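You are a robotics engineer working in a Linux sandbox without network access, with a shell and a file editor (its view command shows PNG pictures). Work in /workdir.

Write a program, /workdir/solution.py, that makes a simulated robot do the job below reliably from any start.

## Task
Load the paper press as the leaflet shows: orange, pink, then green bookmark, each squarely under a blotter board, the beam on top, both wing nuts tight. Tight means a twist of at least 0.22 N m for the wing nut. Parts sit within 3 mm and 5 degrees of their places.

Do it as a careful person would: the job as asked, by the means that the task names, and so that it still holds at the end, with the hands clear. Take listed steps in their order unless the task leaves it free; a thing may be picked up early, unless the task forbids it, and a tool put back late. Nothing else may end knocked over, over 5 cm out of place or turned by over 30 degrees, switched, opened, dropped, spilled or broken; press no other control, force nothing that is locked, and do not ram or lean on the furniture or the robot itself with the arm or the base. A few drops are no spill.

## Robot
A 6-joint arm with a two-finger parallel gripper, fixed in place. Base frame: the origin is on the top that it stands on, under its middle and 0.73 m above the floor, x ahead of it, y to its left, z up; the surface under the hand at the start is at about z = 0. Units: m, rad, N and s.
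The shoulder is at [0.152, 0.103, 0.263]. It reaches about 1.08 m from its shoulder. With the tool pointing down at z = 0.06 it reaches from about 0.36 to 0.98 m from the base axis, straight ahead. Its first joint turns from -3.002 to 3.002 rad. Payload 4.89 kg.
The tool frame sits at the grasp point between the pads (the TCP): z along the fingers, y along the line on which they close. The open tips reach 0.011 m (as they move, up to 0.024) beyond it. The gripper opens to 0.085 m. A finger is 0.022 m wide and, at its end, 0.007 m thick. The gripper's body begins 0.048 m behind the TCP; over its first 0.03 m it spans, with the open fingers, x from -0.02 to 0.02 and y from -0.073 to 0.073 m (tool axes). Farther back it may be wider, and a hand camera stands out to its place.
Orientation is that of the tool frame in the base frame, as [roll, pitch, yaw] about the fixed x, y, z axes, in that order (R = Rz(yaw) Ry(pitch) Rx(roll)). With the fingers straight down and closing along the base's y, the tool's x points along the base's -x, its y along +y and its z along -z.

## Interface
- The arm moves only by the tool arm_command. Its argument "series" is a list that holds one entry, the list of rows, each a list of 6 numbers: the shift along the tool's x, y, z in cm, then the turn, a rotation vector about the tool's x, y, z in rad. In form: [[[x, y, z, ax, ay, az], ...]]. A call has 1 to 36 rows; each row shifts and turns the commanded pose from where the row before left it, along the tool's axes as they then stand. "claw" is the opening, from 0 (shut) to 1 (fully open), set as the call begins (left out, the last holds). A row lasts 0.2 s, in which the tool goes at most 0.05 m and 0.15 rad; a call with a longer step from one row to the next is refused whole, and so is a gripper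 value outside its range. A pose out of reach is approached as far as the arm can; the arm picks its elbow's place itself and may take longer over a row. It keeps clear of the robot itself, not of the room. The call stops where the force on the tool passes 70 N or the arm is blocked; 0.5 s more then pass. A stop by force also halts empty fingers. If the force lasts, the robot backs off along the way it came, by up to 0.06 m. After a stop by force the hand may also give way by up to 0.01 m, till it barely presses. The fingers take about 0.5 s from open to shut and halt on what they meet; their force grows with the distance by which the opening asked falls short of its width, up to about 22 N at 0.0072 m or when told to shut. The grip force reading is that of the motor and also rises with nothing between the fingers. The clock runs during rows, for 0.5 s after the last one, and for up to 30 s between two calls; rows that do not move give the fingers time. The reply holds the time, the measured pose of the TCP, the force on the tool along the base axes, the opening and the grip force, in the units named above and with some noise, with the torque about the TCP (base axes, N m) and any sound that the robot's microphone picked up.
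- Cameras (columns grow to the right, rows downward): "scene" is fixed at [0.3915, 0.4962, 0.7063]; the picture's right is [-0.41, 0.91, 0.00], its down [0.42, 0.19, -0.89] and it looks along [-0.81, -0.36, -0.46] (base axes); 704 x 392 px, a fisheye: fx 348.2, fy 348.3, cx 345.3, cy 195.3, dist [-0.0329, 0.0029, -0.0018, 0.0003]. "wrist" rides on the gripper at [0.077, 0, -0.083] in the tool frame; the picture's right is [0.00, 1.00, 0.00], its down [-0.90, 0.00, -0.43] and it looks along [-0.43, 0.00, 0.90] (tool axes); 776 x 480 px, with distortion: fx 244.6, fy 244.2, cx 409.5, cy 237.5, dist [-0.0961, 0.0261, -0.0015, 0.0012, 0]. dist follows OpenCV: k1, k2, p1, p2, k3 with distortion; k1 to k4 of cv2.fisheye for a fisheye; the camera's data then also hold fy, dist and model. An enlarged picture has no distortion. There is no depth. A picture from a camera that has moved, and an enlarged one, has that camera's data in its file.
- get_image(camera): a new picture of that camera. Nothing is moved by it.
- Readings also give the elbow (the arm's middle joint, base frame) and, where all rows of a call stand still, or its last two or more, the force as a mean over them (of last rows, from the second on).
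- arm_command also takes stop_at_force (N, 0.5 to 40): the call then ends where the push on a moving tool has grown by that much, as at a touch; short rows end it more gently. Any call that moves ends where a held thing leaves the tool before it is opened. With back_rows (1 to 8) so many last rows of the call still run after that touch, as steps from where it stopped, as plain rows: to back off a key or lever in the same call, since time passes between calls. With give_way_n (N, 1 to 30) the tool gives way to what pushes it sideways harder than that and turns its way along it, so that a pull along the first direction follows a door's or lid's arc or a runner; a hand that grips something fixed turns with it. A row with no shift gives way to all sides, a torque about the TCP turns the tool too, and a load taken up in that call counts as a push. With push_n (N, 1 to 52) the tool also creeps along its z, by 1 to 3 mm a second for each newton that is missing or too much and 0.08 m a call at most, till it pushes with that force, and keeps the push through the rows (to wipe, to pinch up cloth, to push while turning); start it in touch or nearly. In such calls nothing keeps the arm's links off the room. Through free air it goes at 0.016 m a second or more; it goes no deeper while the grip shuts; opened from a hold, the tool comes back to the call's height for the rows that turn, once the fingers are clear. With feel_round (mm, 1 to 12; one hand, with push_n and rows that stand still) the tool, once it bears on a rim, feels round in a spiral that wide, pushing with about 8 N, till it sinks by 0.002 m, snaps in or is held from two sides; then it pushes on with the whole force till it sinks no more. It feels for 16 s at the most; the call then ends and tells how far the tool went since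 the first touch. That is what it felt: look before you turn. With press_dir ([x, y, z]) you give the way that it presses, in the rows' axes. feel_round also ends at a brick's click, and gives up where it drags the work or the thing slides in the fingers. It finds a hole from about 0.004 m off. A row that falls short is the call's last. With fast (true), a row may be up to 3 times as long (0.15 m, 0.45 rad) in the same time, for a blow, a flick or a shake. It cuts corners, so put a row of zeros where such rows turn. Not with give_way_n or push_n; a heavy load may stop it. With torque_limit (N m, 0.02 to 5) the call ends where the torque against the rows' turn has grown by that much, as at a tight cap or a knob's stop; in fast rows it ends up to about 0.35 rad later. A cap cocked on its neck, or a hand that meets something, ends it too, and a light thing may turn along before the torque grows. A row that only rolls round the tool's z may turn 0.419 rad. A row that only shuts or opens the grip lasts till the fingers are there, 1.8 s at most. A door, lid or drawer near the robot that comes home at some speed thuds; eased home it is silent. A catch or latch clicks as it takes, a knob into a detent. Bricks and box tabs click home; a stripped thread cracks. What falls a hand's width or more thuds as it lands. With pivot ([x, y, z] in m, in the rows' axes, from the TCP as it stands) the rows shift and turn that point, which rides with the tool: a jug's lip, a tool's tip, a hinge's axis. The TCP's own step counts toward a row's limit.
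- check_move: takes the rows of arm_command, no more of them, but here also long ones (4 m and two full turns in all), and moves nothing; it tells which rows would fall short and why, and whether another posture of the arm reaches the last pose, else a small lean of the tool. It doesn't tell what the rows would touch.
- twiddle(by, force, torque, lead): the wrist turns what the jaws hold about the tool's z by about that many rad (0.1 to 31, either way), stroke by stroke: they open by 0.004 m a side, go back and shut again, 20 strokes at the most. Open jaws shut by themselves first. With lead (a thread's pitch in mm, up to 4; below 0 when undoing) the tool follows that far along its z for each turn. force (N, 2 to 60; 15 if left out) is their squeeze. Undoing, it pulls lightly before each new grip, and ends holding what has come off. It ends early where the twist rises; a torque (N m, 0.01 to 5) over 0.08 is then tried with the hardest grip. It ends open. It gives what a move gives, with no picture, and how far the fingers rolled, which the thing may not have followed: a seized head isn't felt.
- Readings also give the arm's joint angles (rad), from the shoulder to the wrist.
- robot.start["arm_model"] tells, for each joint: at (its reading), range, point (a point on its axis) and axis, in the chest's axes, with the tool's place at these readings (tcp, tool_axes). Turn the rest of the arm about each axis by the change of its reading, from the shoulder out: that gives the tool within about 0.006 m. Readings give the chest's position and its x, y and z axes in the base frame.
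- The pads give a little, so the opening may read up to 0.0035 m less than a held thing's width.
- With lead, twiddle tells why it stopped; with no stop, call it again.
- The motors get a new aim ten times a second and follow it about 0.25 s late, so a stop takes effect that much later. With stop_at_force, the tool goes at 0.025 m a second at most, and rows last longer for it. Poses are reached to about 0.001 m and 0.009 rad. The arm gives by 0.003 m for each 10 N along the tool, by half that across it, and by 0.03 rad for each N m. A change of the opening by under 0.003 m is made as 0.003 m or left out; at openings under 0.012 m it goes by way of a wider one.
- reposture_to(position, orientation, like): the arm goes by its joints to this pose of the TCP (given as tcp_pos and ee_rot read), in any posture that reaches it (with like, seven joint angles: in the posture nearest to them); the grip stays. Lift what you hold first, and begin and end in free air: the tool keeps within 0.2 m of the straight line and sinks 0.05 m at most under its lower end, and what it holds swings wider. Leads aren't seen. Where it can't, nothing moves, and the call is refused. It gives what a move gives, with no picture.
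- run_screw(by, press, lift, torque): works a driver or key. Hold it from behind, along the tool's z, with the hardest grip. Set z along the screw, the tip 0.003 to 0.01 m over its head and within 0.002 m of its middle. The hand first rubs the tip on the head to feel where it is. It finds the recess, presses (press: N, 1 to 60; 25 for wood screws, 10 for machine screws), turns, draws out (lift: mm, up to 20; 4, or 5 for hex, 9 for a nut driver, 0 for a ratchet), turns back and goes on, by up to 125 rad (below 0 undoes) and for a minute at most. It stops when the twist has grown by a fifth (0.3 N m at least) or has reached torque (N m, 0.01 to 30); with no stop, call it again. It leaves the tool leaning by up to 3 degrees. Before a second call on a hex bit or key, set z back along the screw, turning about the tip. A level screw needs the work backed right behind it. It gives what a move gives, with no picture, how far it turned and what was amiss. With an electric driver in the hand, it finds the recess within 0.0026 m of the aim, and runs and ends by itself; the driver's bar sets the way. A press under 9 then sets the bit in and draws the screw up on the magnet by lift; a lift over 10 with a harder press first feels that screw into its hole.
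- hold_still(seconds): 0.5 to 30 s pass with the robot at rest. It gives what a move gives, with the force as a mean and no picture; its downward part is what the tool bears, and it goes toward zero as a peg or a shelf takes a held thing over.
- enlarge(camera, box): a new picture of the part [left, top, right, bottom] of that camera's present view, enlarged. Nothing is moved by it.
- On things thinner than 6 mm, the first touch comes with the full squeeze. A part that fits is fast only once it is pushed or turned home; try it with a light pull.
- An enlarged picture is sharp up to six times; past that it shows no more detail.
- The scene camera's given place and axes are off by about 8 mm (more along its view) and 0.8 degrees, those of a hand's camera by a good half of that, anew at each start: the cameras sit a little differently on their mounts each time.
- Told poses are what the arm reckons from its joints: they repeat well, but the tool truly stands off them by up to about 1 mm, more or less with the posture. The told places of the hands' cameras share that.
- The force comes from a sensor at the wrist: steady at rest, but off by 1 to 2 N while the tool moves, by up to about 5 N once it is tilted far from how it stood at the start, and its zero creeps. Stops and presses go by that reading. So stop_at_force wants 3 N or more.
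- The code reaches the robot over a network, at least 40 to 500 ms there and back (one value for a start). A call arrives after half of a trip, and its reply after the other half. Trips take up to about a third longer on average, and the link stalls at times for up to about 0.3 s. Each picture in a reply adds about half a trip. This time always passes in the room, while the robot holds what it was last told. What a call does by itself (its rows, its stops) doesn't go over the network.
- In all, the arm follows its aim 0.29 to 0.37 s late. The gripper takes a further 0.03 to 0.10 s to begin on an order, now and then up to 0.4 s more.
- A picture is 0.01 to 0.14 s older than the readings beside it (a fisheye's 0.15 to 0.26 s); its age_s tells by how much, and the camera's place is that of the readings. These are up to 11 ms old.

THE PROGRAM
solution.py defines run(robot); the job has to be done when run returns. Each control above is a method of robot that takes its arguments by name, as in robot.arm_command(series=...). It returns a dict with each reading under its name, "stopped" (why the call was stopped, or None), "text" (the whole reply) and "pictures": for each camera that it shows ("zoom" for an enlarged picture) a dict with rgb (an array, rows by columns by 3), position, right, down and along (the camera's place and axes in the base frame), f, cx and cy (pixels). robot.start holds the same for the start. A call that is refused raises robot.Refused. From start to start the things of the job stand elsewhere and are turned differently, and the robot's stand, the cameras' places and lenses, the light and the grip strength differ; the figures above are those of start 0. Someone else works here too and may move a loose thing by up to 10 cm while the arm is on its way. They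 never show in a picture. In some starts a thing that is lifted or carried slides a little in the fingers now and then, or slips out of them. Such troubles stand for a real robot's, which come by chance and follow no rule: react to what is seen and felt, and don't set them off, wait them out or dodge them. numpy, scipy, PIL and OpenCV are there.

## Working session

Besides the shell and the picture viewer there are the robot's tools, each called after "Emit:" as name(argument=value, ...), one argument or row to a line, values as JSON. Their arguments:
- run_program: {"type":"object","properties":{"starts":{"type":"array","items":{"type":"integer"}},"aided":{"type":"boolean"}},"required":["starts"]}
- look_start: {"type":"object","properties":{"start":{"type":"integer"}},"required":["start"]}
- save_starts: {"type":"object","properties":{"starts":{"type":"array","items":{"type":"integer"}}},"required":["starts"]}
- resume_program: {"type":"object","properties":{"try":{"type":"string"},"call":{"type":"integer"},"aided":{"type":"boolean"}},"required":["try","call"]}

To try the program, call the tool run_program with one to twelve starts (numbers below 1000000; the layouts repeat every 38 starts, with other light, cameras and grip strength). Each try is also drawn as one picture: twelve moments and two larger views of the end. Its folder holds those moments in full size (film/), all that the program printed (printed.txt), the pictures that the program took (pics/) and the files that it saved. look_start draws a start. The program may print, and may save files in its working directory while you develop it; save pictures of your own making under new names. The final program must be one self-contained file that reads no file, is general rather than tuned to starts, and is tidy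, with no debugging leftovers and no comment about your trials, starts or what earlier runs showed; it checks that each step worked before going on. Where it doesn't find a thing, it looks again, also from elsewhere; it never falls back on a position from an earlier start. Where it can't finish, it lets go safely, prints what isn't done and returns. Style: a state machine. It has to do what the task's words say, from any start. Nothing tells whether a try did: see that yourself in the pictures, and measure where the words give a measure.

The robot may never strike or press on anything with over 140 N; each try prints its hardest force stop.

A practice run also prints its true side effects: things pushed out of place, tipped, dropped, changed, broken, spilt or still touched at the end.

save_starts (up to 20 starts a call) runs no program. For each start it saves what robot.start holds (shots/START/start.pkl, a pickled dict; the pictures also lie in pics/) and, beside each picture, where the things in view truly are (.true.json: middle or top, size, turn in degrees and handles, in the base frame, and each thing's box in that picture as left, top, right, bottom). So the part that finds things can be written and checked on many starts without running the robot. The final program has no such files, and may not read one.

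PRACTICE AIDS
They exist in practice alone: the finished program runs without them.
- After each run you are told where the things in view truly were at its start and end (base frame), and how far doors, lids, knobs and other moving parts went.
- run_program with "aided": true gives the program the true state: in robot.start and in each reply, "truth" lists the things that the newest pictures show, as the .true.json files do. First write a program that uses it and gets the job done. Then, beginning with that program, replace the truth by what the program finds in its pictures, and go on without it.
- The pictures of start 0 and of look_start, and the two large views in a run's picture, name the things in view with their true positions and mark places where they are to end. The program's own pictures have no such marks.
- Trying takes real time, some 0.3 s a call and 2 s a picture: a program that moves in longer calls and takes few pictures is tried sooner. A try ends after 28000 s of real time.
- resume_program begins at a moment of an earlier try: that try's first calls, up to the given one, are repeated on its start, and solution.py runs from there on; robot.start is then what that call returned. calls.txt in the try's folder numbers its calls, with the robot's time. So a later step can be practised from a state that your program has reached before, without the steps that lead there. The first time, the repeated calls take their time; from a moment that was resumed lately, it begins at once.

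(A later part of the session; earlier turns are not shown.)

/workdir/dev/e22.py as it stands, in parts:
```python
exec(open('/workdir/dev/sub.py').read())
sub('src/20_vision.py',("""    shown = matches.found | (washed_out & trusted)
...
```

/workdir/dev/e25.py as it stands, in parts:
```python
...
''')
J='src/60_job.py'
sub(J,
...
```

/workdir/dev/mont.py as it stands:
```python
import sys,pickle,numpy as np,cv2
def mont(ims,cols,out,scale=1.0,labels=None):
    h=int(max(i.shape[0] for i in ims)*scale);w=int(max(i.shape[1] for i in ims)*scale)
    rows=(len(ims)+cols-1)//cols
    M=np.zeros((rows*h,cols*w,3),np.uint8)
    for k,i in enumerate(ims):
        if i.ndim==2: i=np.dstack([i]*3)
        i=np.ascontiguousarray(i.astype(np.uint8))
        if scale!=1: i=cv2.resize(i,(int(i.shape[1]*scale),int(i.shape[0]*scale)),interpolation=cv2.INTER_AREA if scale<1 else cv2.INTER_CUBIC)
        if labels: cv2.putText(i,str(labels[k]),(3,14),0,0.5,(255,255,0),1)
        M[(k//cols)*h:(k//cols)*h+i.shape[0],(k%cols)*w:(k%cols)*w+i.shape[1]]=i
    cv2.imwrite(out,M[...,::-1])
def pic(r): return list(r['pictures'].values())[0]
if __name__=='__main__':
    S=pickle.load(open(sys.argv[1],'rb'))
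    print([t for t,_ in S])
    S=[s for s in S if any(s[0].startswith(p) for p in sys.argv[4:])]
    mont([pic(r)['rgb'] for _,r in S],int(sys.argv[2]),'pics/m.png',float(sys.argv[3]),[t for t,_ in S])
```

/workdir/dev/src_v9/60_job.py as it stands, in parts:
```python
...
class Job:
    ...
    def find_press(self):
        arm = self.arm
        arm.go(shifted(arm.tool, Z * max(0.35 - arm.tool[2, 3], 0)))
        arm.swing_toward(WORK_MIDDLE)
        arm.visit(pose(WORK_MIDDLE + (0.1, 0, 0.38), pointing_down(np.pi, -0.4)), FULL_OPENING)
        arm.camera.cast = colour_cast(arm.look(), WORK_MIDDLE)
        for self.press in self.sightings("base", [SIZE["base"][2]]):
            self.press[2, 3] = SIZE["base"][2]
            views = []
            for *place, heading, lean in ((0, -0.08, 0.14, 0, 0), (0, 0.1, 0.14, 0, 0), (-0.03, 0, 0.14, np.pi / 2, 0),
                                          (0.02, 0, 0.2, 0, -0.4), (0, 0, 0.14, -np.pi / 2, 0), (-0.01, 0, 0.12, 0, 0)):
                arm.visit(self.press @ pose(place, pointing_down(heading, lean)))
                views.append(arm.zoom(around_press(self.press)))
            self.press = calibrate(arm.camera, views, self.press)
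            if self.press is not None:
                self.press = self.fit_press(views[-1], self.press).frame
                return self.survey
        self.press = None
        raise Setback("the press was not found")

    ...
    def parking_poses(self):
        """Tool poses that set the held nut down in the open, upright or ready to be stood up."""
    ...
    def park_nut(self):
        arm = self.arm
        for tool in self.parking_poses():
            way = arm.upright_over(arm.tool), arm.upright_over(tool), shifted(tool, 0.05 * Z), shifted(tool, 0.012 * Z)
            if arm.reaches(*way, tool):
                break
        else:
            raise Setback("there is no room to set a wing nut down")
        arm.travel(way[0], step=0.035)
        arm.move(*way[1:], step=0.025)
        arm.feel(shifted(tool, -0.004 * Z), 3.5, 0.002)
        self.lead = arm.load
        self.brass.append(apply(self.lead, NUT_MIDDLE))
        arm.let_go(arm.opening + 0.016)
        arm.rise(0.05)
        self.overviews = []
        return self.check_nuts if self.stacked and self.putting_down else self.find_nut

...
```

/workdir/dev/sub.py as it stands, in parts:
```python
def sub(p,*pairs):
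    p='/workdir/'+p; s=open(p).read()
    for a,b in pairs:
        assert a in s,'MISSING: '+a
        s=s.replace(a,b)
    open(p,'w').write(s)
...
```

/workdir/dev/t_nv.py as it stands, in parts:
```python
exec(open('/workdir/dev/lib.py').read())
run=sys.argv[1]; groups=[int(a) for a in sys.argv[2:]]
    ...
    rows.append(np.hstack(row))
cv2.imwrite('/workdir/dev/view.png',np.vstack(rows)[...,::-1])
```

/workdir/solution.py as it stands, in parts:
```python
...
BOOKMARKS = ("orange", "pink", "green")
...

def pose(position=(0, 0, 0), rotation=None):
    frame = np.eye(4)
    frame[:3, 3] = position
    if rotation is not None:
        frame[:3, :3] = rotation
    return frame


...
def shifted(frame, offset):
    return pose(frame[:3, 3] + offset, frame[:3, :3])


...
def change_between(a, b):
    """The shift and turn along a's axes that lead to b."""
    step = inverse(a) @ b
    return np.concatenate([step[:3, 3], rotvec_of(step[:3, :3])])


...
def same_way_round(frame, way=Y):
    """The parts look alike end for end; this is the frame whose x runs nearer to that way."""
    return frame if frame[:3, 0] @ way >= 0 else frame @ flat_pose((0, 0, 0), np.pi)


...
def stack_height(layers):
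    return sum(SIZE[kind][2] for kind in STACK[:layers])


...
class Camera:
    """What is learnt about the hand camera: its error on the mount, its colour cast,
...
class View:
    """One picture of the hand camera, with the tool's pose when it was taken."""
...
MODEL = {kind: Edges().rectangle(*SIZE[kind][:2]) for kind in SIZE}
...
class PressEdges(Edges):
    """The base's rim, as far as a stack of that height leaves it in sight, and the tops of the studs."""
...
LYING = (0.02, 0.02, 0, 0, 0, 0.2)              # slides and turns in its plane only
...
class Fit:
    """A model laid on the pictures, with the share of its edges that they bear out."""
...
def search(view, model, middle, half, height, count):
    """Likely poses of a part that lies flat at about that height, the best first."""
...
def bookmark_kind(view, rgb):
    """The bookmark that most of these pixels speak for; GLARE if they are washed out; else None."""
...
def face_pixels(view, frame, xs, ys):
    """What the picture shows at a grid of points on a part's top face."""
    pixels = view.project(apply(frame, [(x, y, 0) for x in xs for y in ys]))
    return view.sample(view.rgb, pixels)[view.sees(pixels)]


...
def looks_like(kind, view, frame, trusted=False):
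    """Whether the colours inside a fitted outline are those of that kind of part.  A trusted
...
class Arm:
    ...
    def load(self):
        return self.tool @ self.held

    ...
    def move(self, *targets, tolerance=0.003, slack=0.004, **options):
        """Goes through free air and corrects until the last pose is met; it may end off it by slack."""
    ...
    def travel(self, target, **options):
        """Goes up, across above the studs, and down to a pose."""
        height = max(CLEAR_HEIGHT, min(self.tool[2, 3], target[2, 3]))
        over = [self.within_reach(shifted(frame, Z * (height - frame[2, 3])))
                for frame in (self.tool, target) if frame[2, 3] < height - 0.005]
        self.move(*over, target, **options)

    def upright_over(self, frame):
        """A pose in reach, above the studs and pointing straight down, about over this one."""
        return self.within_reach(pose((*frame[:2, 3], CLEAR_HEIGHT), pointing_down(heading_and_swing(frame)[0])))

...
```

Emit:
run_program(
  starts=[400],
  aided=true,
)

```text
start 400: the program ran to its end; ended at 68 s after 58 calls; force stops 0; side effects: none; picture: runs/079_start400/film.png
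truly, at the start (base frame, m): press base middle [0.245, -0.53, 0.046], turned -90.0 degrees; orange bookmark middle [0.291, -0.285, 0.017], turned -82.0 degrees; blotter board middle [0.231, -0.796, 0.02], turned -91.0 degrees; pink bookmark middle [0.372, -0.274, 0.017], turned -82.0 degrees; blotter board middle [0.313, -0.798, 0.02], turned -91.0 degrees; green bookmark middle [0.21, -0.296, 0.017], turned -82.0 degrees; blotter board middle [0.395, -0.799, 0.02], turned -91.0 degrees; press beam middle [0.415, -0.53, 0.017], turned -90.0 degrees; wing nut middle [0.107, -0.638, 0.009], turned -22.0 degrees; wing nut middle [0.323, -0.654, 0.009], turned 58.0 degrees; bookmark rest middle [0.291, -0.285, 0.008], turned -82.0 degrees; beam rest middle [0.385, -0.53, 0.008], turned -90.0 degrees
truly, at the end (base frame, m): press base middle [0.245, -0.53, 0.046], turned -90.0 degrees; orange bookmark middle [0.291, -0.285, 0.017], turned -82.0 degrees; blotter board middle [0.231, -0.796, 0.02], turned -91.0 degrees; pink bookmark middle [0.372, -0.274, 0.017], turned -82.0 degrees; blotter board middle [0.313, -0.798, 0.02], turned -91.0 degrees; green bookmark middle [0.21, -0.296, 0.017], turned -82.0 degrees; blotter board middle [0.395, -0.799, 0.02], turned -91.0 degrees; press beam middle [0.415, -0.53, 0.017], turned -90.0 degrees; wing nut middle [0.107, -0.638, 0.009], turned -22.0 degrees; wing nut middle [0.323, -0.654, 0.009], turned 58.0 degrees; blotter rest middle [0.313, -0.798, 0.008], turned -91.0 degrees; beam rest middle [0.385, -0.53, 0.008], turned -90.0 degrees
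(-0.03, -0.52, 0.08) tool [-0.029 -0.527  0.065] z [-0.02  0.2  -0.98] x [ 0.08 -0.98 -0.2 ] roll 2.69 31 over [ 0.039 -0.527  0.13 ]
    1 would fall short: row 1 (row 1: the arm would meet the robot's body; short by 0.094 m and 0.209 rad; another posture of the arm reaches the last pose)
    4 would fall short: row 1 (row 1: the arm would meet the robot's body; short by 0.094 m and 0.209 rad; another posture of the arm reaches the last pose)
    travel ok
(-0.03, -0.52, 1.5) tool [-0.024 -0.52   0.069] z [-0.2   0.01 -0.98] x [ 0.98 -0.07 -0.2 ] roll 1.31 31 over [ 0.041 -0.52   0.13 ]
    1 every row is in reach
    7 every row is in reach
    travel ok
(-0.01, -0.45, 0.5) tool [-0.004 -0.461  0.068] z [-0.16  0.3  -0.94] x [ 0.45 -0.83 -0.34] roll 2.38 25 over [ 0.067 -0.461  0.13 ]
    1 every row is in reach
    5 every row is in reach
    travel ok
(0.04, -0.38, 2.3) tool [ 0.053 -0.368  0.064] z [-0.39 -0.35 -0.85] x [ 0.63  0.57 -0.52] roll 0.6 24 over [ 0.105 -0.368  0.13 ]
    2 every row is in reach
    7 every row is in reach
    travel ok
(-0.04, -0.62, 1.0) tool [-0.04 -0.62  0.07] z [-0.  0. -1.] x [ 0.84 -0.54 -0.  ] roll 1.77 36 over [-0.   -0.62  0.13]
    1 every row is in reach
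    6 every row is in reach
    travel ok
```

```bash
cd /workdir && python - <<'E'
exec(open('/workdir/dev/sub.py').read())
sub('src/60_job.py',("""        arm = self.arm
        for tool in self.parking_poses():
            way = arm.upright_over(arm.tool), arm.upright_over(tool), shifted(tool, 0.05 * Z), shifted(tool, 0.012 * Z)
""","""        arm = self.arm
        arm.travel(arm.upright_over(arm.tool), step=0.035)
        for tool in self.parking_poses():
            way = arm.upright_over(tool), shifted(tool, 0.05 * Z), shifted(tool, 0.012 * Z)
"""),("""        arm.travel(way[0], step=0.035)
        arm.move(*way[1:], step=0.025)
""","""        arm.move(*way, step=0.025)
"""))
E
python build.py && diff solution.py dev/final_078.py; sed -n 250,467p src/20_vision.py
```

```text
2067 lines
1893d1892
<         arm.travel(arm.upright_over(arm.tool), step=0.035)
1895c1894
<             way = arm.upright_over(tool), shifted(tool, 0.05 * Z), shifted(tool, 0.012 * Z)
---
>             way = arm.upright_over(arm.tool), arm.upright_over(tool), shifted(tool, 0.05 * Z), shifted(tool, 0.012 * Z)
1900c1899,1900
<         arm.move(*way, step=0.025)
---
>         arm.travel(way[0], step=0.035)
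>         arm.move(*way[1:], step=0.025)
        plain = np.concatenate([m.sort == STEP for m in self.matches])      # a board's back has no print
        self.score = max(agree.sum() / max(visible.sum(), 1), 0.8 * agree[plain].sum() / max(visible[plain].sum(), 1))
        counts = np.bincount(group, visible)
        shares = np.bincount(group, agree) / np.maximum(counts, 1)
        self.sides, self.rim = shares[counts > 4], shares[:4][counts[:4] > 4]


def best_of(fits):
    return max(fits, key=lambda fit: fit.score)


# ---------------------------------------------------------------- finding flat parts

def edge_field(rgb, seen):
    """Edge strength (0 to 1) times the doubled direction of the edge, as two planes."""
    colour = np.log(rgb + 12)
    colour = 3 * colour - 2 * colour.mean(2, keepdims=True)
    dx, dy = (cv2.Sobel(colour, cv2.CV_32F, i, 1 - i) / 8 for i in (1, 0))
    field = np.stack([(dx * dx - dy * dy).mean(2), (2 * dx * dy).mean(2)], -1)
    field /= (dx * dx + dy * dy).mean(2)[..., None] + 0.025 ** 2
    field *= cv2.erode(seen.astype(np.uint8), np.ones((3, 3)))[..., None]
    return cv2.GaussianBlur(field, (0, 0), 1.0)


def search(view, model, middle, half, height, count):
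    """Likely poses of a part that lies flat at about that height, the best first."""
    step = 0.002
    rgb, seen, points = view.from_above(middle, np.add(half, 0.13), height, step)
    field = edge_field(rgb, seen)
    size = [cv2.getOptimalDFTSize(n + 70) for n in seen.shape]
    spectrum = np.fft.fft2(field[..., 0] + 1j * field[..., 1], size)
    weight = 1 / np.sqrt(np.bincount(model.group))[model.group]
    best, best_yaw = np.full(seen.shape, -1.0), np.zeros(seen.shape)
    for yaw in np.radians(np.arange(0, 180, 2.5)):
        rotation = turn(Z * yaw)
        spots = np.round(model.points @ rotation.T / step).astype(int)
        ways = model.ways @ rotation.T
        pattern = np.zeros(size, np.complex64)
        np.add.at(pattern, (spots[:, 1], spots[:, 0]), weight * (ways[:, 0] + 1j * ways[:, 1]) ** 2)
        score = np.fft.ifft2(spectrum * np.fft.fft2(pattern).conj()).real[:seen.shape[0], :seen.shape[1]]
        best_yaw[score > best] = yaw
        best = np.maximum(best, score)
    best[(np.abs(points[..., :2] - middle[:2]) > half).any(-1)] = -1
    poses = []
    for _ in range(count):
        row, column = np.unravel_index(best.argmax(), best.shape)
        poses.append(flat_pose(points[row, column], best_yaw[row, column]))
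        cv2.circle(best, (int(column), int(row)), 5, -1, -1)
    return poses


def bookmark_kind(view, rgb):
    """The bookmark that most of these pixels speak for; GLARE if they are washed out; else None."""
    levels = view.levels(rgb)
    telling = (levels[:, 1] < 248) | (levels[:, 2] < 242)
    (red, green, blue), (r, g, b) = view.colour(rgb[telling]).T, levels[telling].T
    clipped = levels[telling].max(1) > 248      # these keep only a faint tint
    votes = {"green": np.where(clipped, g - np.maximum(r, b) > 8,
                               (green - red > 0.06) & (2 * green - red - blue > 0.1)),
             "pink": np.where(clipped, (r - g > 8) & (b - g > 4), (red - green > 0.06) & (blue - green > 0.04)),
             "orange": np.where(clipped, (r - g > -5) & (g - b > 8),
                                (red - green > -0.02) & (red - blue > 0.35) & (green - blue > 0.15))}
    kind = max(votes, key=lambda name: votes[name].sum())
    if votes[kind].sum() > max(0.4 * telling.sum(), 2):
        return kind
    return GLARE if telling.mean() < 0.1 else None


def face_pixels(view, frame, xs, ys):
    """What the picture shows at a grid of points on a part's top face."""
    pixels = view.project(apply(frame, [(x, y, 0) for x in xs for y in ys]))
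    return view.sample(view.rgb, pixels)[view.sees(pixels)]


def face_colours(view, frame, xs, ys):
    return view.colour(face_pixels(view, frame, xs, ys))


def shows_blotter(view, frame):
    """Whether the blue of a blotter shows just inside any edge of a bookmark's outline."""
    along, across = np.linspace(-0.07, 0.07, 29), np.linspace(-0.02, 0.02, 17)
    beyond = face_pixels(view, frame, (-0.0795, 0.0795), across)[:, 1].max(initial=0)
    for xs, ys in ((along, [-0.0225]), (along, [0.0225]), ([-0.0725], across), ([0.0725], across)):
        rgb = face_pixels(view, frame, xs, ys)
        red, green, blue = view.colour(rgb).T
        clipped = (rgb[:, 2] > 248) & (rgb[:, 1] < beyond + 5)      # a washed-out green is lighter than the blotter
        bluish = (rgb[:, 2] > rgb[:, 1] + 2) & ((blue - green > 0.12) | clipped) & (green - red > 0.03)
        if bluish.sum() > 0.35 * len(xs) * len(ys):
            return True
    return False


def looks_like(kind, view, frame, trusted=False):
    """Whether the colours inside a fitted outline are those of that kind of part.  A trusted
    bookmark passes where its colour is too pale to tell."""
    face = face_pixels(view, frame, np.linspace(-0.068, 0.068, 15), np.linspace(-0.018, 0.018, 5))
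    if len(face) < 15:
        return False
    shade, (red, green, blue) = bookmark_kind(view, face), view.colour(face).T
    if kind in BOOKMARKS and shade == GLARE:
        # Green is the last one left, and no blotter goes on beyond its ends.
        beyond = face_pixels(view, frame, (-0.079, 0.079), np.linspace(-0.018, 0.018, 9))
        return trusted or (kind == BOOKMARKS[-1] and (beyond[:, 2] < 220).sum() > 13)
    if kind in BOOKMARKS:
        return shade == kind or (trusted and shade is None and np.median(blue - red) < 0)
    if kind in ("base", "board"):
        return shade == GLARE or (shade is None and np.median(blue - red) > -0.15)
    return kind != "beam" or np.median(red - green) > -0.03


def has_all_edges(view, kind, frame, trusted):
    """Whether the picture shows an edge along each side of a bookmark's place; one that lies off its place
    covers a side of the printed frame.  A trusted bookmark needs no edge where the picture is washed out."""
    matches = Matches(view, MODEL[kind], frame, 2.4)
    washed_out = view.levels(view.sample(view.rgb, matches.targets))[:, 1] > 245
    telling = matches.visible & ~(washed_out & trusted)
    count, found = (np.bincount(matches.group, marks) for marks in (telling, telling & matches.found))
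    return (found > 0.6 * count)[count > 4].all()


def has_holes(view, frame):
    """Whether the picture is dark where a board or the beam has its holes."""
    spots = np.array([-0.0015, 0, 0.0015])
    ends = [(face_colours(view, frame, x + spots, spots), face_colours(view, frame, x + spots, (-0.012, 0.012)))
            for x in (-STUD_X, STUD_X)]
    return all(np.median(hole) < np.median(wood) - 0.2 for hole, wood in ends if len(hole) and len(wood))


def convincing(kind, view, fit):
    if fit.seen < 0.5 or len(fit.rim) < 3 or not looks_like(kind, view, fit.frame):
        return False
    if kind in BOOKMARKS:
        return fit.score > 0.72 and fit.rim.min() > 0.3 and not shows_blotter(view, fit.frame)
    outlined = (fit.rim < 0.3).sum() <= 1 and (fit.score > 0.6 or fit.rim.mean() > 0.8)
    return outlined and (kind == "base" or has_holes(view, fit.frame) or (kind == "board" and fit.score > 0.78))


def fit_part(views, kind, seed):
    """A flat part fitted from a seed: level where that suits the pictures, else aslant."""
    flat = flat_pose(seed[:3, 3], yaw_of(seed))
    level = Fit(views, MODEL[kind], flat, LEVEL)
    if level.score > 0.88 or kind == "base":
        return level
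    starts = [level.frame, seed] + [flat @ pose(rotation=turn(X * roll)) for roll in (0.6, -0.6, 0.3, -0.3)]
    aslant = best_of(Fit(views, MODEL[kind], start, FREE, (8, 5, 5, 3, 1.5, 1)) for start in starts)
    return aslant if aslant.score > level.score + 0.1 else level


def fit_held(view, kind, guess):
    """A part in the fingers, fitted from where it last sat.  The beam's edges are easily mixed up
    with the base's rim behind them, so a change in its height has to be well borne out."""
    def merit(fit):
        risen = np.abs(apply(inverse(guess) @ fit.frame, HOLES)[:, 2]).max()
        return fit.score - 30 * min(risen, 0.007) * (kind == "beam")

    best = max((Fit([view], MODEL[kind], guess, freedom, (1.5, 1)) for freedom in (HELD, LYING)), key=merit)
    for pitch, slide in itertools.product((0, -0.08, 0.08, -0.2, 0.2), (0, -0.008, 0.008)):
        if best.score > 0.85 and best.sides.min() > 0.4:
            break
        fit = Fit([view], MODEL[kind], nudged(guess, np.array([slide, 0, 0, 0, pitch, 0])), HELD, (5, 3, 3, 1.5, 1))
        best = fit if merit(fit) > merit(best) + 0.02 else best
    return best


def likeliest_place(view, kind, frame):
    """The frame, unless a place close by suits the picture clearly better: the edges of a
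    bookmark that lies askew are easily mixed up with the frame printed under it."""
    seeds = [frame] + search(view, MODEL[kind], frame[:3, 3], 0.025, frame[2, 3], 6)
    given, *rivals = (Fit([view], MODEL[kind], seed, LYING, (3, 1.5, 1)) for seed in seeds)
    best = best_of(rivals)
    return same_way_round(best.frame, frame[:3, 0]) if best.score > max(given.score + 0.12, 0.8) else frame


def find_parts(view, kind, middle, half, heights):
    """All parts of a kind that the picture shows around a place, the clearest first."""
    fits = [fit_part([view], kind, seed) for height in heights
            for seed in search(view, MODEL[kind], np.asarray(middle), half, height, 12)
            if looks_like(kind, view, seed)]
    distinct = []
    for fit in sorted(fits, key=lambda fit: -fit.score):
        if (convincing(kind, view, fit) and -0.006 < fit.frame[2, 3] < 0.11
                and all(apart(fit.frame, other) > 0.025 for other in distinct)):
            distinct.append(same_way_round(fit.frame))
    return distinct


def colour_cast(view, middle):
    """The camera's colour cast, taken from the grey top around a place."""
    rgb, seen, _ = view.from_above(middle, (0.3, 0.4), 0, 0.004)
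    colour = np.log(rgb[seen] + 8)
    return np.median(colour - colour.mean(1, keepdims=True), 0)


def calibrate(camera, views, frame):
    """Finds the camera's error on its mount from pictures of the base's printed outline taken
    from several sides.  Gives the base's pose, or None where the pictures disagree."""
    matches, height = [], SIZE["base"][2]
    for view in views:
        seeds = search(view, MODEL["base"], frame[:3, 3], 0.03, height, 4)
        seeds = [Fit([view], MODEL["base"], same_way_round(seed, frame[:3, 0]), FREE, (8, 5, 3)).frame
                 for seed in seeds]
        best = best_of(Fit([view], MODEL["outline"], seed, FREE, (3, 1.5, 1)) for seed in seeds)
        if best.score > 0.8 and best.seen > 0.8 and best.sides.min() > 0.5:
            matches += best.matches
    if len(matches) < len(views) - 1:
        return None
    spreads = np.array([0.02, 0.02, 0.03, 0.04, 0.04, 0.04, 0.1, 0.1, 0.0005, 0, 0, 0.5])
    for softness in (50, 10, 2, 1, 1):
        mount = camera.mount.copy()
        frame = pose((*frame[:2, 3], height), frame[:3, :3])

        def errors_of(x):
            camera.mount = mount + x[:6]
            return np.concatenate([m.errors(nudged(frame, x[6:]))[m.found] for m in matches])

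        x = robust_solve(errors_of, spreads, softness)
        camera.mount, frame = mount + x[:6], nudged(frame, x[6:])
    return frame if all(m.agree(frame, 0.8).mean() > 0.7 for m in matches) else None
```

Emit:
run_program(
  starts=[412,413,414,415,416,417,418,419,420,421,422,423],
)

```text
start 412: the program ran to its end; ended at 1180 s after 647 calls; force stops 0; side effects: none; picture: runs/080_start412/film.png
truly, at the start (base frame, m): press base middle [0.245, -0.58, 0.046], turned -90.0 degrees; orange bookmark middle [0.324, -0.321, 0.017], turned -103.0 degrees; blotter board middle [0.235, -0.866, 0.02], turned -91.0 degrees; pink bookmark middle [0.404, -0.339, 0.017], turned -103.0 degrees; blotter board middle [0.317, -0.867, 0.02], turned -91.0 degrees; green bookmark middle [0.244, -0.303, 0.017], turned -103.0 degrees; blotter board middle [0.399, -0.869, 0.02], turned -91.0 degrees; press beam middle [0.416, -0.601, 0.017], turned -97.0 degrees; wing nut middle [0.141, -0.697, 0.009], turned 119.0 degrees; wing nut middle [0.329, -0.71, 0.017], turned 93.0 degrees; bookmark rest middle [0.324, -0.321, 0.008], turned -103.0 degrees; press leaflet middle [0.57, -0.55, 0.133], turned -90.0 degrees; beam rest middle [0.386, -0.597, 0.008], turned -97.0 degrees
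truly, at the end (base frame, m): press base middle [0.245, -0.579, 0.046], turned -90.0 degrees; blotter board middle [0.246, -0.58, 0.035], turned -90.0 degrees; blotter board middle [0.246, -0.58, 0.045], turned -90.0 degrees; blotter board middle [0.245, -0.58, 0.055], turned -90.0 degrees; press beam middle [0.246, -0.58, 0.068], turned -90.0 degrees; wing nut middle [0.245, -0.482, 0.088], turned -27.0 degrees; wing nut middle [0.245, -0.676, 0.088], turned 95.0 degrees; beam rest middle [0.386, -0.597, 0.008], turned -97.0 degrees; bookmark rest middle [0.324, -0.321, 0.008], turned -103.0 degrees; blotter rest middle [0.317, -0.867, 0.008], turned -91.0 degrees; press leaflet middle [0.57, -0.55, 0.133], turned -90.0 degrees
Setback: the held part slipped out of the fingers
Setback: the orange bookmark does not lie in its place
Setback: the held part slipped out of the fingers
Setback: the held part slipped out of the fingers
Setback: the fingers came down on something at the blotter board
Setback: the held part slipped out of the fingers
The press is loaded and both wing nuts are tight.

start 413: the program ran to its end; ended at 889 s after 519 calls; force stops 0; side effects: none; picture: runs/080_start413/film.png
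truly, at the start (base frame, m): press base middle [0.245, -0.53, 0.046], turned -90.0 degrees; orange bookmark middle [0.299, -0.274, 0.017], turned -90.0 degrees; blotter board middle [0.214, -0.833, 0.02], turned -82.0 degrees; pink bookmark middle [0.381, -0.274, 0.017], turned -90.0 degrees; blotter board middle [0.295, -0.822, 0.02], turned -82.0 degrees; green bookmark middle [0.217, -0.275, 0.017], turned -90.0 degrees; blotter board middle [0.376, -0.81, 0.02], turned -82.0 degrees; press beam middle [0.415, -0.53, 0.017], turned -90.0 degrees; wing nut middle [0.155, -0.439, 0.009], turned -146.0 degrees; wing nut middle [0.324, -0.411, 0.009], turned 91.0 degrees
truly, at the end (base frame, m): press base middle [0.245, -0.529, 0.046], turned -90.0 degrees; blotter board middle [0.246, -0.529, 0.035], turned -90.0 degrees; blotter board middle [0.246, -0.529, 0.045], turned -90.0 degrees; blotter board middle [0.246, -0.529, 0.055], turned -90.0 degrees; press beam middle [0.246, -0.529, 0.068], turned -90.0 degrees; wing nut middle [0.245, -0.626, 0.088], turned 92.0 degrees; wing nut middle [0.245, -0.432, 0.088], turned -48.0 degrees; beam rest middle [0.386, -0.531, 0.008], turned -90.0 degrees; bookmark rest middle [0.299, -0.274, 0.008], turned -90.0 degrees; blotter rest middle [0.295, -0.822, 0.008], turned -82.0 degrees; press leaflet middle [0.566, -0.542, 0.133], turned -89.0 degrees
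Setback: the held part slipped out of the fingers
The press is loaded and both wing nuts are tight.

start 414: the program ran to its end; ended at 989 s after 503 calls; force stops 0; side effects: none; picture: runs/080_start414/film.png
truly, at the start (base frame, m): press base middle [0.245, -0.48, 0.046], turned -90.0 degrees; orange bookmark middle [0.322, -0.229, 0.017], turned -91.0 degrees; blotter board middle [0.248, -0.741, 0.02], turned -88.0 degrees; pink bookmark middle [0.404, -0.231, 0.017], turned -91.0 degrees; blotter board middle [0.33, -0.738, 0.02], turned -88.0 degrees; green bookmark middle [0.24, -0.228, 0.017], turned -91.0 degrees; blotter board middle [0.412, -0.736, 0.02], turned -88.0 degrees; press beam middle [0.415, -0.48, 0.017], turned -90.0 degrees; wing nut middle [0.136, -0.402, 0.009], turned 100.0 degrees; wing nut middle [0.341, -0.504, 0.017], turned -72.0 degrees
truly, at the end (base frame, m): press base middle [0.245, -0.477, 0.046], turned -90.0 degrees; blotter board middle [0.246, -0.477, 0.035], turned -90.0 degrees; blotter board middle [0.246, -0.477, 0.045], turned -90.0 degrees; blotter board middle [0.246, -0.477, 0.055], turned -90.0 degrees; press beam middle [0.246, -0.477, 0.068], turned -90.0 degrees; wing nut middle [0.245, -0.38, 0.088], turned 154.0 degrees; wing nut middle [0.246, -0.574, 0.088], turned 94.0 degrees; beam rest middle [0.385, -0.48, 0.008], turned -90.0 degrees; bookmark rest middle [0.322, -0.229, 0.008], turned -91.0 degrees; blotter rest middle [0.33, -0.738, 0.008], turned -88.0 degrees; press leaflet middle [0.572, -0.463, 0.133], turned -91.0 degrees
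The press is loaded and both wing nuts are tight.

start 415: the program ran to its end; ended at 987 s after 513 calls; force stops 0; side effects: none; picture: runs/080_start415/film.png
truly, at the start (base frame, m): press base middle [0.242, -0.595, 0.046], turned -87.0 degrees; orange bookmark middle [0.315, -0.335, 0.017], turned -90.0 degrees; blotter board middle [0.242, -0.865, 0.02], turned -91.0 degrees; pink bookmark middle [0.397, -0.335, 0.017], turned -90.0 degrees; blotter board middle [0.324, -0.867, 0.02], turned -91.0 degrees; green bookmark middle [0.233, -0.335, 0.017], turned -90.0 degrees; blotter board middle [0.406, -0.868, 0.02], turned -91.0 degrees; press beam middle [0.42, -0.552, 0.017], turned -92.0 degrees; wing nut middle [0.143, -0.496, 0.009], turned 143.0 degrees; wing nut middle [0.135, -0.627, 0.009], turned -30.0 degrees
truly, at the end (base frame, m): press base middle [0.242, -0.594, 0.046], turned -88.0 degrees; blotter board middle [0.242, -0.594, 0.035], turned -88.0 degrees; blotter board middle [0.243, -0.595, 0.045], turned -88.0 degrees; blotter board middle [0.243, -0.595, 0.055], turned -88.0 degrees; press beam middle [0.243, -0.595, 0.068], turned -88.0 degrees; wing nut middle [0.238, -0.497, 0.088], turned 137.0 degrees; wing nut middle [0.246, -0.691, 0.088], turned 98.0 degrees; beam rest middle [0.39, -0.551, 0.008], turned -92.0 degrees; bookmark rest middle [0.315, -0.335, 0.008], turned -90.0 degrees; blotter rest middle [0.324, -0.867, 0.008], turned -91.0 degrees; press leaflet middle [0.572, -0.582, 0.133], turned -91.0 degrees
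The press is loaded and both wing nuts are tight.

start 416: the program ran to its end; ended at 955 s after 511 calls; force stops 0; side effects: none; picture: runs/080_start416/film.png
truly, at the start (base frame, m): press base middle [0.265, -0.533, 0.046], turned -91.0 degrees; orange bookmark middle [0.315, -0.285, 0.017], turned -90.0 degrees; blotter board middle [0.237, -0.828, 0.02], turned -89.0 degrees; pink bookmark middle [0.397, -0.285, 0.017], turned -90.0 degrees; blotter board middle [0.319, -0.826, 0.02], turned -89.0 degrees; green bookmark middle [0.233, -0.285, 0.017], turned -90.0 degrees; blotter board middle [0.401, -0.825, 0.02], turned -89.0 degrees; press beam middle [0.417, -0.546, 0.017], turned -92.0 degrees; wing nut middle [0.165, -0.569, 0.009], turned 123.0 degrees; wing nut middle [0.14, -0.465, 0.009], turned -93.0 degrees; beam rest middle [0.387, -0.545, 0.008], turned -92.0 degrees; blotter rest middle [0.319, -0.826, 0.008], turned -89.0 degrees; press leaflet middle [0.568, -0.529, 0.133], turned -88.0 degrees; bookmark rest middle [0.315, -0.285, 0.008], turned -90.0 degrees
truly, at the end (base frame, m): press base middle [0.265, -0.532, 0.046], turned -91.0 degrees; blotter board middle [0.265, -0.532, 0.035], turned -91.0 degrees; blotter board middle [0.265, -0.532, 0.045], turned -91.0 degrees; blotter board middle [0.265, -0.533, 0.055], turned -91.0 degrees; press beam middle [0.266, -0.533, 0.068], turned -91.0 degrees; wing nut middle [0.263, -0.629, 0.088], turned 91.0 degrees; wing nut middle [0.267, -0.436, 0.088], turned 135.0 degrees; beam rest middle [0.387, -0.545, 0.008], turned -92.0 degrees; bookmark rest middle [0.315, -0.285, 0.008], turned -90.0 degrees; press leaflet middle [0.568, -0.529, 0.133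], turned -88.0 degrees; blotter rest middle [0.319, -0.826, 0.008], turned -89.0 degrees
The press is loaded and both wing nuts are tight.

start 417: the program ran to its end; ended at 853 s after 503 calls; force stops 0; side effects: none; picture: runs/080_start417/film.png
truly, at the start (base frame, m): press base middle [0.258, -0.431, 0.046], turned -87.0 degrees; orange bookmark middle [0.291, -0.189, 0.017], turned -83.0 degrees; blotter board middle [0.241, -0.725, 0.02], turned -96.0 degrees; pink bookmark middle [0.373, -0.179, 0.017], turned -83.0 degrees; blotter board middle [0.323, -0.734, 0.02], turned -96.0 degrees; green bookmark middle [0.21, -0.199, 0.017], turned -83.0 degrees; blotter board middle [0.404, -0.743, 0.02], turned -96.0 degrees; press beam middle [0.415, -0.43, 0.017], turned -90.0 degrees; wing nut middle [0.357, -0.38, 0.019], turned -90.0 degrees; wing nut middle [0.104, -0.558, 0.009], turned 17.0 degrees
truly, at the end (base frame, m): press base middle [0.257, -0.43, 0.046], turned -87.0 degrees; blotter board middle [0.257, -0.43, 0.035], turned -87.0 degrees; blotter board middle [0.257, -0.43, 0.045], turned -87.0 degrees; blotter board middle [0.257, -0.43, 0.055], turned -87.0 degrees; press beam middle [0.257, -0.429, 0.068], turned -87.0 degrees; wing nut middle [0.261, -0.526, 0.088], turned 94.0 degrees; wing nut middle [0.252, -0.333, 0.088], turned 137.0 degrees; beam rest middle [0.385, -0.43, 0.008], turned -90.0 degrees; bookmark rest middle [0.291, -0.189, 0.008], turned -83.0 degrees; press leaflet middle [0.575, -0.418, 0.133], turned -89.0 degrees; blotter rest middle [0.322, -0.734, 0.008], turned -96.0 degrees
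Setback: the held part slipped out of the fingers
The press is loaded and both wing nuts are tight.

start 418: the program ran to its end; ended at 847 s after 504 calls; force stops 0; side effects: none; picture: runs/080_start418/film.png
truly, at the start (base frame, m): press base middle [0.252, -0.547, 0.046], turned -87.0 degrees; orange bookmark middle [0.302, -0.27, 0.017], turned -78.0 degrees; blotter board middle [0.208, -0.827, 0.02], turned -88.0 degrees; pink bookmark middle [0.383, -0.253, 0.017], turned -78.0 degrees; blotter board middle [0.29, -0.824, 0.02], turned -88.0 degrees; green bookmark middle [0.222, -0.288, 0.017], turned -78.0 degrees; blotter board middle [0.372, -0.821, 0.02], turned -88.0 degrees; press beam middle [0.416, -0.512, 0.017], turned -85.0 degrees; wing nut middle [0.352, -0.667, 0.009], turned -85.0 degrees; wing nut middle [0.09, -0.628, 0.009], turned -162.0 degrees
truly, at the end (base frame, m): press base middle [0.251, -0.545, 0.046], turned -88.0 degrees; blotter board middle [0.251, -0.545, 0.035], turned -88.0 degrees; blotter board middle [0.252, -0.545, 0.045], turned -88.0 degrees; blotter board middle [0.251, -0.545, 0.055], turned -88.0 degrees; press beam middle [0.252, -0.546, 0.068], turned -88.0 degrees; wing nut middle [0.255, -0.642, 0.088], turned 99.0 degrees; wing nut middle [0.247, -0.449, 0.088], turned 153.0 degrees; beam rest middle [0.386, -0.514, 0.008], turned -85.0 degrees; blotter rest middle [0.29, -0.824, 0.008], turned -88.0 degrees; bookmark rest middle [0.302, -0.27, 0.008], turned -78.0 degrees; press leaflet middle [0.57, -0.558, 0.133], turned -91.0 degrees
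The press is loaded and both wing nuts are tight.

start 419: the program ran to its end; ended at 956 s after 527 calls; force stops 0; side effects: none; picture: runs/080_start419/film.png
truly, at the start (base frame, m): press base middle [0.241, -0.544, 0.046], turned -92.0 degrees; orange bookmark middle [0.317, -0.272, 0.017], turned -94.0 degrees; blotter board middle [0.227, -0.818, 0.02], turned -87.0 degrees; pink bookmark middle [0.399, -0.278, 0.017], turned -94.0 degrees; blotter board middle [0.309, -0.814, 0.02], turned -87.0 degrees; green bookmark middle [0.235, -0.266, 0.017], turned -94.0 degrees; blotter board middle [0.391, -0.811, 0.02], turned -87.0 degrees; press beam middle [0.415, -0.53, 0.017], turned -90.0 degrees; wing nut middle [0.144, -0.603, 0.009], turned -23.0 degrees; wing nut middle [0.117, -0.386, 0.009], turned -23.0 degrees; bookmark rest middle [0.317, -0.272, 0.008], turned -94.0 degrees; beam rest middle [0.385, -0.53, 0.008], turned -90.0 degrees; press leaflet middle [0.556, -0.534, 0.133], turned -89.0 degrees
truly, at the end (base frame, m): press base middle [0.241, -0.542, 0.046], turned -92.0 degrees; blotter board middle [0.242, -0.543, 0.035], turned -92.0 degrees; blotter board middle [0.242, -0.542, 0.045], turned -92.0 degrees; blotter board middle [0.242, -0.543, 0.055], turned -92.0 degrees; press beam middle [0.242, -0.543, 0.068], turned -92.0 degrees; wing nut middle [0.237, -0.639, 0.088], turned 88.0 degrees; wing nut middle [0.245, -0.445, 0.088], turned 130.0 degrees; beam rest middle [0.385, -0.53, 0.008], turned -90.0 degrees; bookmark rest middle [0.317, -0.272, 0.008], turned -94.0 degrees; blotter rest middle [0.309, -0.814, 0.008], turned -87.0 degrees; press leaflet middle [0.556, -0.534, 0.133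], turned -89.0 degrees
Setback: the held part slipped out of the fingers
The press is loaded and both wing nuts are tight.

start 420: the program ran to its end; ended at 970 s after 527 calls; force stops 0; side effects: none; picture: runs/080_start420/film.png
truly, at the start (base frame, m): press base middle [0.245, -0.53, 0.046], turned -90.0 degrees; orange bookmark middle [0.292, -0.28, 0.017], turned -91.0 degrees; blotter board middle [0.215, -0.817, 0.02], turned -83.0 degrees; pink bookmark middle [0.374, -0.281, 0.017], turned -91.0 degrees; blotter board middle [0.296, -0.808, 0.02], turned -83.0 degrees; green bookmark middle [0.21, -0.278, 0.017], turned -91.0 degrees; blotter board middle [0.378, -0.798, 0.02], turned -83.0 degrees; press beam middle [0.415, -0.53, 0.017], turned -90.0 degrees; wing nut middle [0.333, -0.402, 0.009], turned 52.0 degrees; wing nut middle [0.302, -0.628, 0.009], turned 91.0 degrees
truly, at the end (base frame, m): press base middle [0.246, -0.529, 0.046], turned -90.0 degrees; blotter board middle [0.246, -0.528, 0.035], turned -90.0 degrees; blotter board middle [0.245, -0.529, 0.045], turned -90.0 degrees; blotter board middle [0.246, -0.528, 0.055], turned -90.0 degrees; press beam middle [0.246, -0.529, 0.068], turned -90.0 degrees; wing nut middle [0.245, -0.626, 0.088], turned 93.0 degrees; wing nut middle [0.246, -0.432, 0.088], turned -76.0 degrees; beam rest middle [0.385, -0.53, 0.008], turned -90.0 degrees; bookmark rest middle [0.292, -0.28, 0.008], turned -91.0 degrees; blotter rest middle [0.296, -0.808, 0.008], turned -83.0 degrees; press leaflet middle [0.56, -0.55, 0.133], turned -91.0 degrees
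Setback: the held part slipped out of the fingers
The press is loaded and both wing nuts are tight.

start 421: the program ran to its end; ended at 1076 s after 519 calls; force stops 0; side effects: none; picture: runs/080_start421/film.png
truly, at the start (base frame, m): press base middle [0.245, -0.53, 0.046], turned -87.0 degrees; orange bookmark middle [0.296, -0.27, 0.017], turned -77.0 degrees; blotter board middle [0.227, -0.846, 0.02], turned -79.0 degrees; pink bookmark middle [0.375, -0.251, 0.017], turned -77.0 degrees; blotter board middle [0.307, -0.831, 0.02], turned -79.0 degrees; green bookmark middle [0.216, -0.289, 0.017], turned -77.0 degrees; blotter board middle [0.388, -0.816, 0.02], turned -79.0 degrees; press beam middle [0.415, -0.53, 0.017], turned -90.0 degrees; wing nut middle [0.351, -0.439, 0.017], turned 69.0 degrees; wing nut middle [0.131, -0.556, 0.009], turned 4.0 degrees; bookmark rest middle [0.296, -0.27, 0.008], turned -77.0 degrees; beam rest middle [0.385, -0.53, 0.008], turned -90.0 degrees; press leaflet middle [0.565, -0.51, 0.133], turned -91.0 degrees
truly, at the end (base frame, m): press base middle [0.245, -0.53, 0.046], turned -87.0 degrees; blotter board middle [0.245, -0.529, 0.035], turned -87.0 degrees; blotter board middle [0.246, -0.53, 0.045], turned -87.0 degrees; blotter board middle [0.245, -0.529, 0.055], turned -87.0 degrees; press beam middle [0.246, -0.529, 0.068], turned -87.0 degrees; wing nut middle [0.25, -0.626, 0.088], turned 94.0 degrees; wing nut middle [0.24, -0.433, 0.088], turned 158.0 degrees; beam rest middle [0.385, -0.53, 0.008], turned -90.0 degrees; bookmark rest middle [0.296, -0.27, 0.008], turned -77.0 degrees; press leaflet middle [0.565, -0.51, 0.133], turned -91.0 degrees; blotter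 rest middle [0.307, -0.831, 0.008], turned -79.0 degrees
The press is loaded and both wing nuts are tight.

start 422: the program ran to its end; ended at 949 s after 508 calls; force stops 0; side effects: none; picture: runs/080_start422/film.png
truly, at the start (base frame, m): press base middle [0.241, -0.599, 0.046], turned -90.0 degrees; orange bookmark middle [0.302, -0.33, 0.017], turned -103.0 degrees; blotter board middle [0.214, -0.861, 0.02], turned -95.0 degrees; pink bookmark middle [0.381, -0.349, 0.017], turned -103.0 degrees; blotter board middle [0.296, -0.869, 0.02], turned -95.0 degrees; green bookmark middle [0.222, -0.311, 0.017], turned -103.0 degrees; blotter board middle [0.377, -0.877, 0.02], turned -95.0 degrees; press beam middle [0.415, -0.58, 0.017], turned -90.0 degrees; wing nut middle [0.314, -0.588, 0.009], turned 103.0 degrees; wing nut middle [0.152, -0.652, 0.009], turned -65.0 degrees; beam rest middle [0.385, -0.58, 0.008], turned -90.0 degrees; bookmark rest middle [0.302, -0.33, 0.008], turned -103.0 degrees; press leaflet middle [0.571, -0.58, 0.133], turned -91.0 degrees
truly, at the end (base frame, m): press base middle [0.241, -0.598, 0.046], turned -90.0 degrees; blotter board middle [0.242, -0.598, 0.035], turned -90.0 degrees; blotter board middle [0.242, -0.598, 0.045], turned -90.0 degrees; blotter board middle [0.242, -0.598, 0.055], turned -90.0 degrees; press beam middle [0.242, -0.598, 0.068], turned -90.0 degrees; wing nut middle [0.242, -0.501, 0.088], turned 147.0 degrees; wing nut middle [0.241, -0.695, 0.088], turned 95.0 degrees; beam rest middle [0.385, -0.58, 0.008], turned -90.0 degrees; bookmark rest middle [0.302, -0.33, 0.008], turned -103.0 degrees; blotter rest middle [0.296, -0.869, 0.008], turned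 -95.0 degrees; press leaflet middle [0.571, -0.58, 0.133], turned -91.0 degrees
The press is loaded and both wing nuts are tight.

start 423: the program ran to its end; ended at 927 s after 532 calls; force stops 0; side effects: none; picture: runs/080_start423/film.png
truly, at the start (base frame, m): press base middle [0.245, -0.53, 0.046], turned -90.0 degrees; orange bookmark middle [0.292, -0.273, 0.017], turned -87.0 degrees; blotter board middle [0.224, -0.803, 0.02], turned -82.0 degrees; pink bookmark middle [0.374, -0.27, 0.017], turned -87.0 degrees; blotter board middle [0.305, -0.792, 0.02], turned -82.0 degrees; green bookmark middle [0.21, -0.277, 0.017], turned -87.0 degrees; blotter board middle [0.386, -0.781, 0.02], turned -82.0 degrees; press beam middle [0.415, -0.53, 0.017], turned -90.0 degrees; wing nut middle [0.316, -0.472, 0.009], turned -80.0 degrees; wing nut middle [0.159, -0.495, 0.009], turned 18.0 degrees; bookmark rest middle [0.292, -0.273, 0.008], turned -87.0 degrees; orange t-shirt middle [0.301, 0.053, 0.036], its own corners (two of the hem, then the upper outer ends) [[0.305, -0.026, 0.005], [0.297, 0.046, 0.005], [0.399, 0.102, 0.005], [0.224, -0.002, 0.005]], the middle of its top edge [0.324, 0.137, 0.009], 21% lying open; shirt basket middle [0.31, 0.05, 0.043], turned 0.0 degrees; press leaflet middle [0.568, -0.54, 0.133], turned -88.0 degrees; beam rest middle [0.385, -0.53, 0.008], turned -90.0 degrees
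truly, at the end (base frame, m): press base middle [0.245, -0.529, 0.046], turned -90.0 degrees; blotter board middle [0.246, -0.529, 0.035], turned -90.0 degrees; blotter board middle [0.246, -0.53, 0.045], turned -90.0 degrees; blotter board middle [0.245, -0.53, 0.055], turned -90.0 degrees; press beam middle [0.246, -0.53, 0.068], turned -90.0 degrees; wing nut middle [0.245, -0.626, 0.088], turned 92.0 degrees; wing nut middle [0.245, -0.432, 0.088], turned 151.0 degrees; beam rest middle [0.385, -0.53, 0.008], turned -90.0 degrees; bookmark rest middle [0.292, -0.273, 0.008], turned -87.0 degrees; blotter rest middle [0.305, -0.792, 0.008], turned -82.0 degrees; press leaflet middle [0.568, -0.54, 0.133], turned -88.0 degrees
Setback: the fingers did not get a wing nut
The press is loaded and both wing nuts are tight.
```

```bash
cd /workdir && cp solution.py dev/final_080.py && cat > dev/t_marks.py <<'E'
exec(open('/workdir/dev/lib.py').read())
import json,os
rows=[]
for run in sorted(glob.glob(f'/workdir/runs/{sys.argv[1]}_start*')):
    best={}
    for f in sorted(glob.glob(run+'/pics/*_zoom.json')):
        d=json.load(open(f))
        if abs(d['position'][2]-.247)>.003: continue
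        d['rgb']=cv2.imread(f[:-4]+'png')[...,::-1]
        cam=Camera(); v=View(d,cam,pose((0,0,5)),.07); v.hidden[:]=0
        c=np.log(v.rgb[:40,:40].reshape(-1,3)+8); cam.cast=np.median(c-c.mean(1,keepdims=True),0)
        mid=np.array([d['position'][0],d['position'][1]-.059,0])
        seed=same_way_round(search(v,MODEL['base'],mid,.04,.03,1)[0])
        for k,kind in enumerate(BOOKMARKS):
            press=Fit([v],PressEdges(stack_height(2*k+1)),seed,LYING,(5,3,1.5,1)).frame
            seat=press@pose((0,0,stack_height(2*k+1)))
            if looks_like(kind,v,seat) and bookmark_kind(v,face_pixels(v,seat,np.linspace(-.06,.06,9),(-.015,0,.015)))==kind:
                fit=Fit([v],MODEL[kind],seat,LYING,(3,1.5,1)); e=change_between(seat,fit.frame)
                best[kind]=(d['rgb'],'%s %.1f %.1f mm %.1f deg s%.2f'%(kind,e[0]*1e3,e[1]*1e3,np.degrees(e[5]),fit.score))
    print(run[-3:],' | '.join(best[k][1] if k in best else k+' ?' for k in BOOKMARKS))
    rows.append([cv2.resize(np.ascontiguousarray(np.rot90(best[k][0])),(250,125)) if k in best else np.zeros((125,250,3),np.uint8) for k in BOOKMARKS])
cv2.imwrite('/workdir/dev/view.png',np.vstack([np.hstack(rows[i]+rows[i+1]) for i in range(0,len(rows),2)])[...,::-1])
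E
python dev/t_marks.py 080
```

```text
412 orange -1.3 -0.2 mm 0.1 deg s0.84 | pink -0.5 -0.1 mm 0.1 deg s0.84 | green -0.5 -0.4 mm 0.2 deg s0.75
413 orange -1.5 0.5 mm -0.6 deg s0.84 | pink -1.1 0.4 mm -0.2 deg s0.50 | green -0.7 0.5 mm -0.3 deg s0.50
414 orange 1.1 0.1 mm 0.7 deg s1.00 | pink 1.7 -0.3 mm 0.9 deg s0.84 | green 1.3 0.3 mm 0.9 deg s0.70
415 orange -0.6 0.2 mm 0.1 deg s1.00 | pink 0.5 0.1 mm 0.3 deg s1.00 | green 0.3 -0.0 mm 0.2 deg s0.91
416 orange 0.5 -0.2 mm -0.2 deg s1.00 | pink 0.4 -0.6 mm -0.1 deg s1.00 | green 0.4 -0.8 mm -0.3 deg s0.81
417 orange 0.5 0.4 mm -0.1 deg s0.84 | pink -1.1 0.4 mm -0.1 deg s0.39 | green -0.2 -0.5 mm 0.5 deg s0.58
418 orange -4.0 -1.0 mm 0.6 deg s0.52 | pink -2.5 2.0 mm 0.4 deg s0.50 | green 0.1 -0.6 mm -0.2 deg s0.41
419 orange -2.3 0.8 mm 0.7 deg s0.53 | pink -1.9 0.2 mm -0.6 deg s0.53 | green -2.9 0.8 mm -0.7 deg s0.52
420 orange -0.2 0.4 mm 0.0 deg s0.62 | pink 0.2 -0.9 mm -0.3 deg s0.69 | green 1.4 0.3 mm -0.2 deg s0.69
421 orange -0.7 0.5 mm -0.5 deg s0.77 | pink -0.2 0.0 mm 0.3 deg s0.72 | green -0.4 0.2 mm -0.3 deg s0.52
422 orange -0.5 -0.4 mm 0.1 deg s0.84 | pink 0.7 0.4 mm -0.2 deg s0.39 | green -0.2 -0.4 mm -0.1 deg s0.88
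423 orange -1.1 0.1 mm 0.1 deg s0.78 | pink -0.1 -0.4 mm -0.3 deg s0.92 | green -0.7 -1.1 mm 0.5 deg s0.88
```

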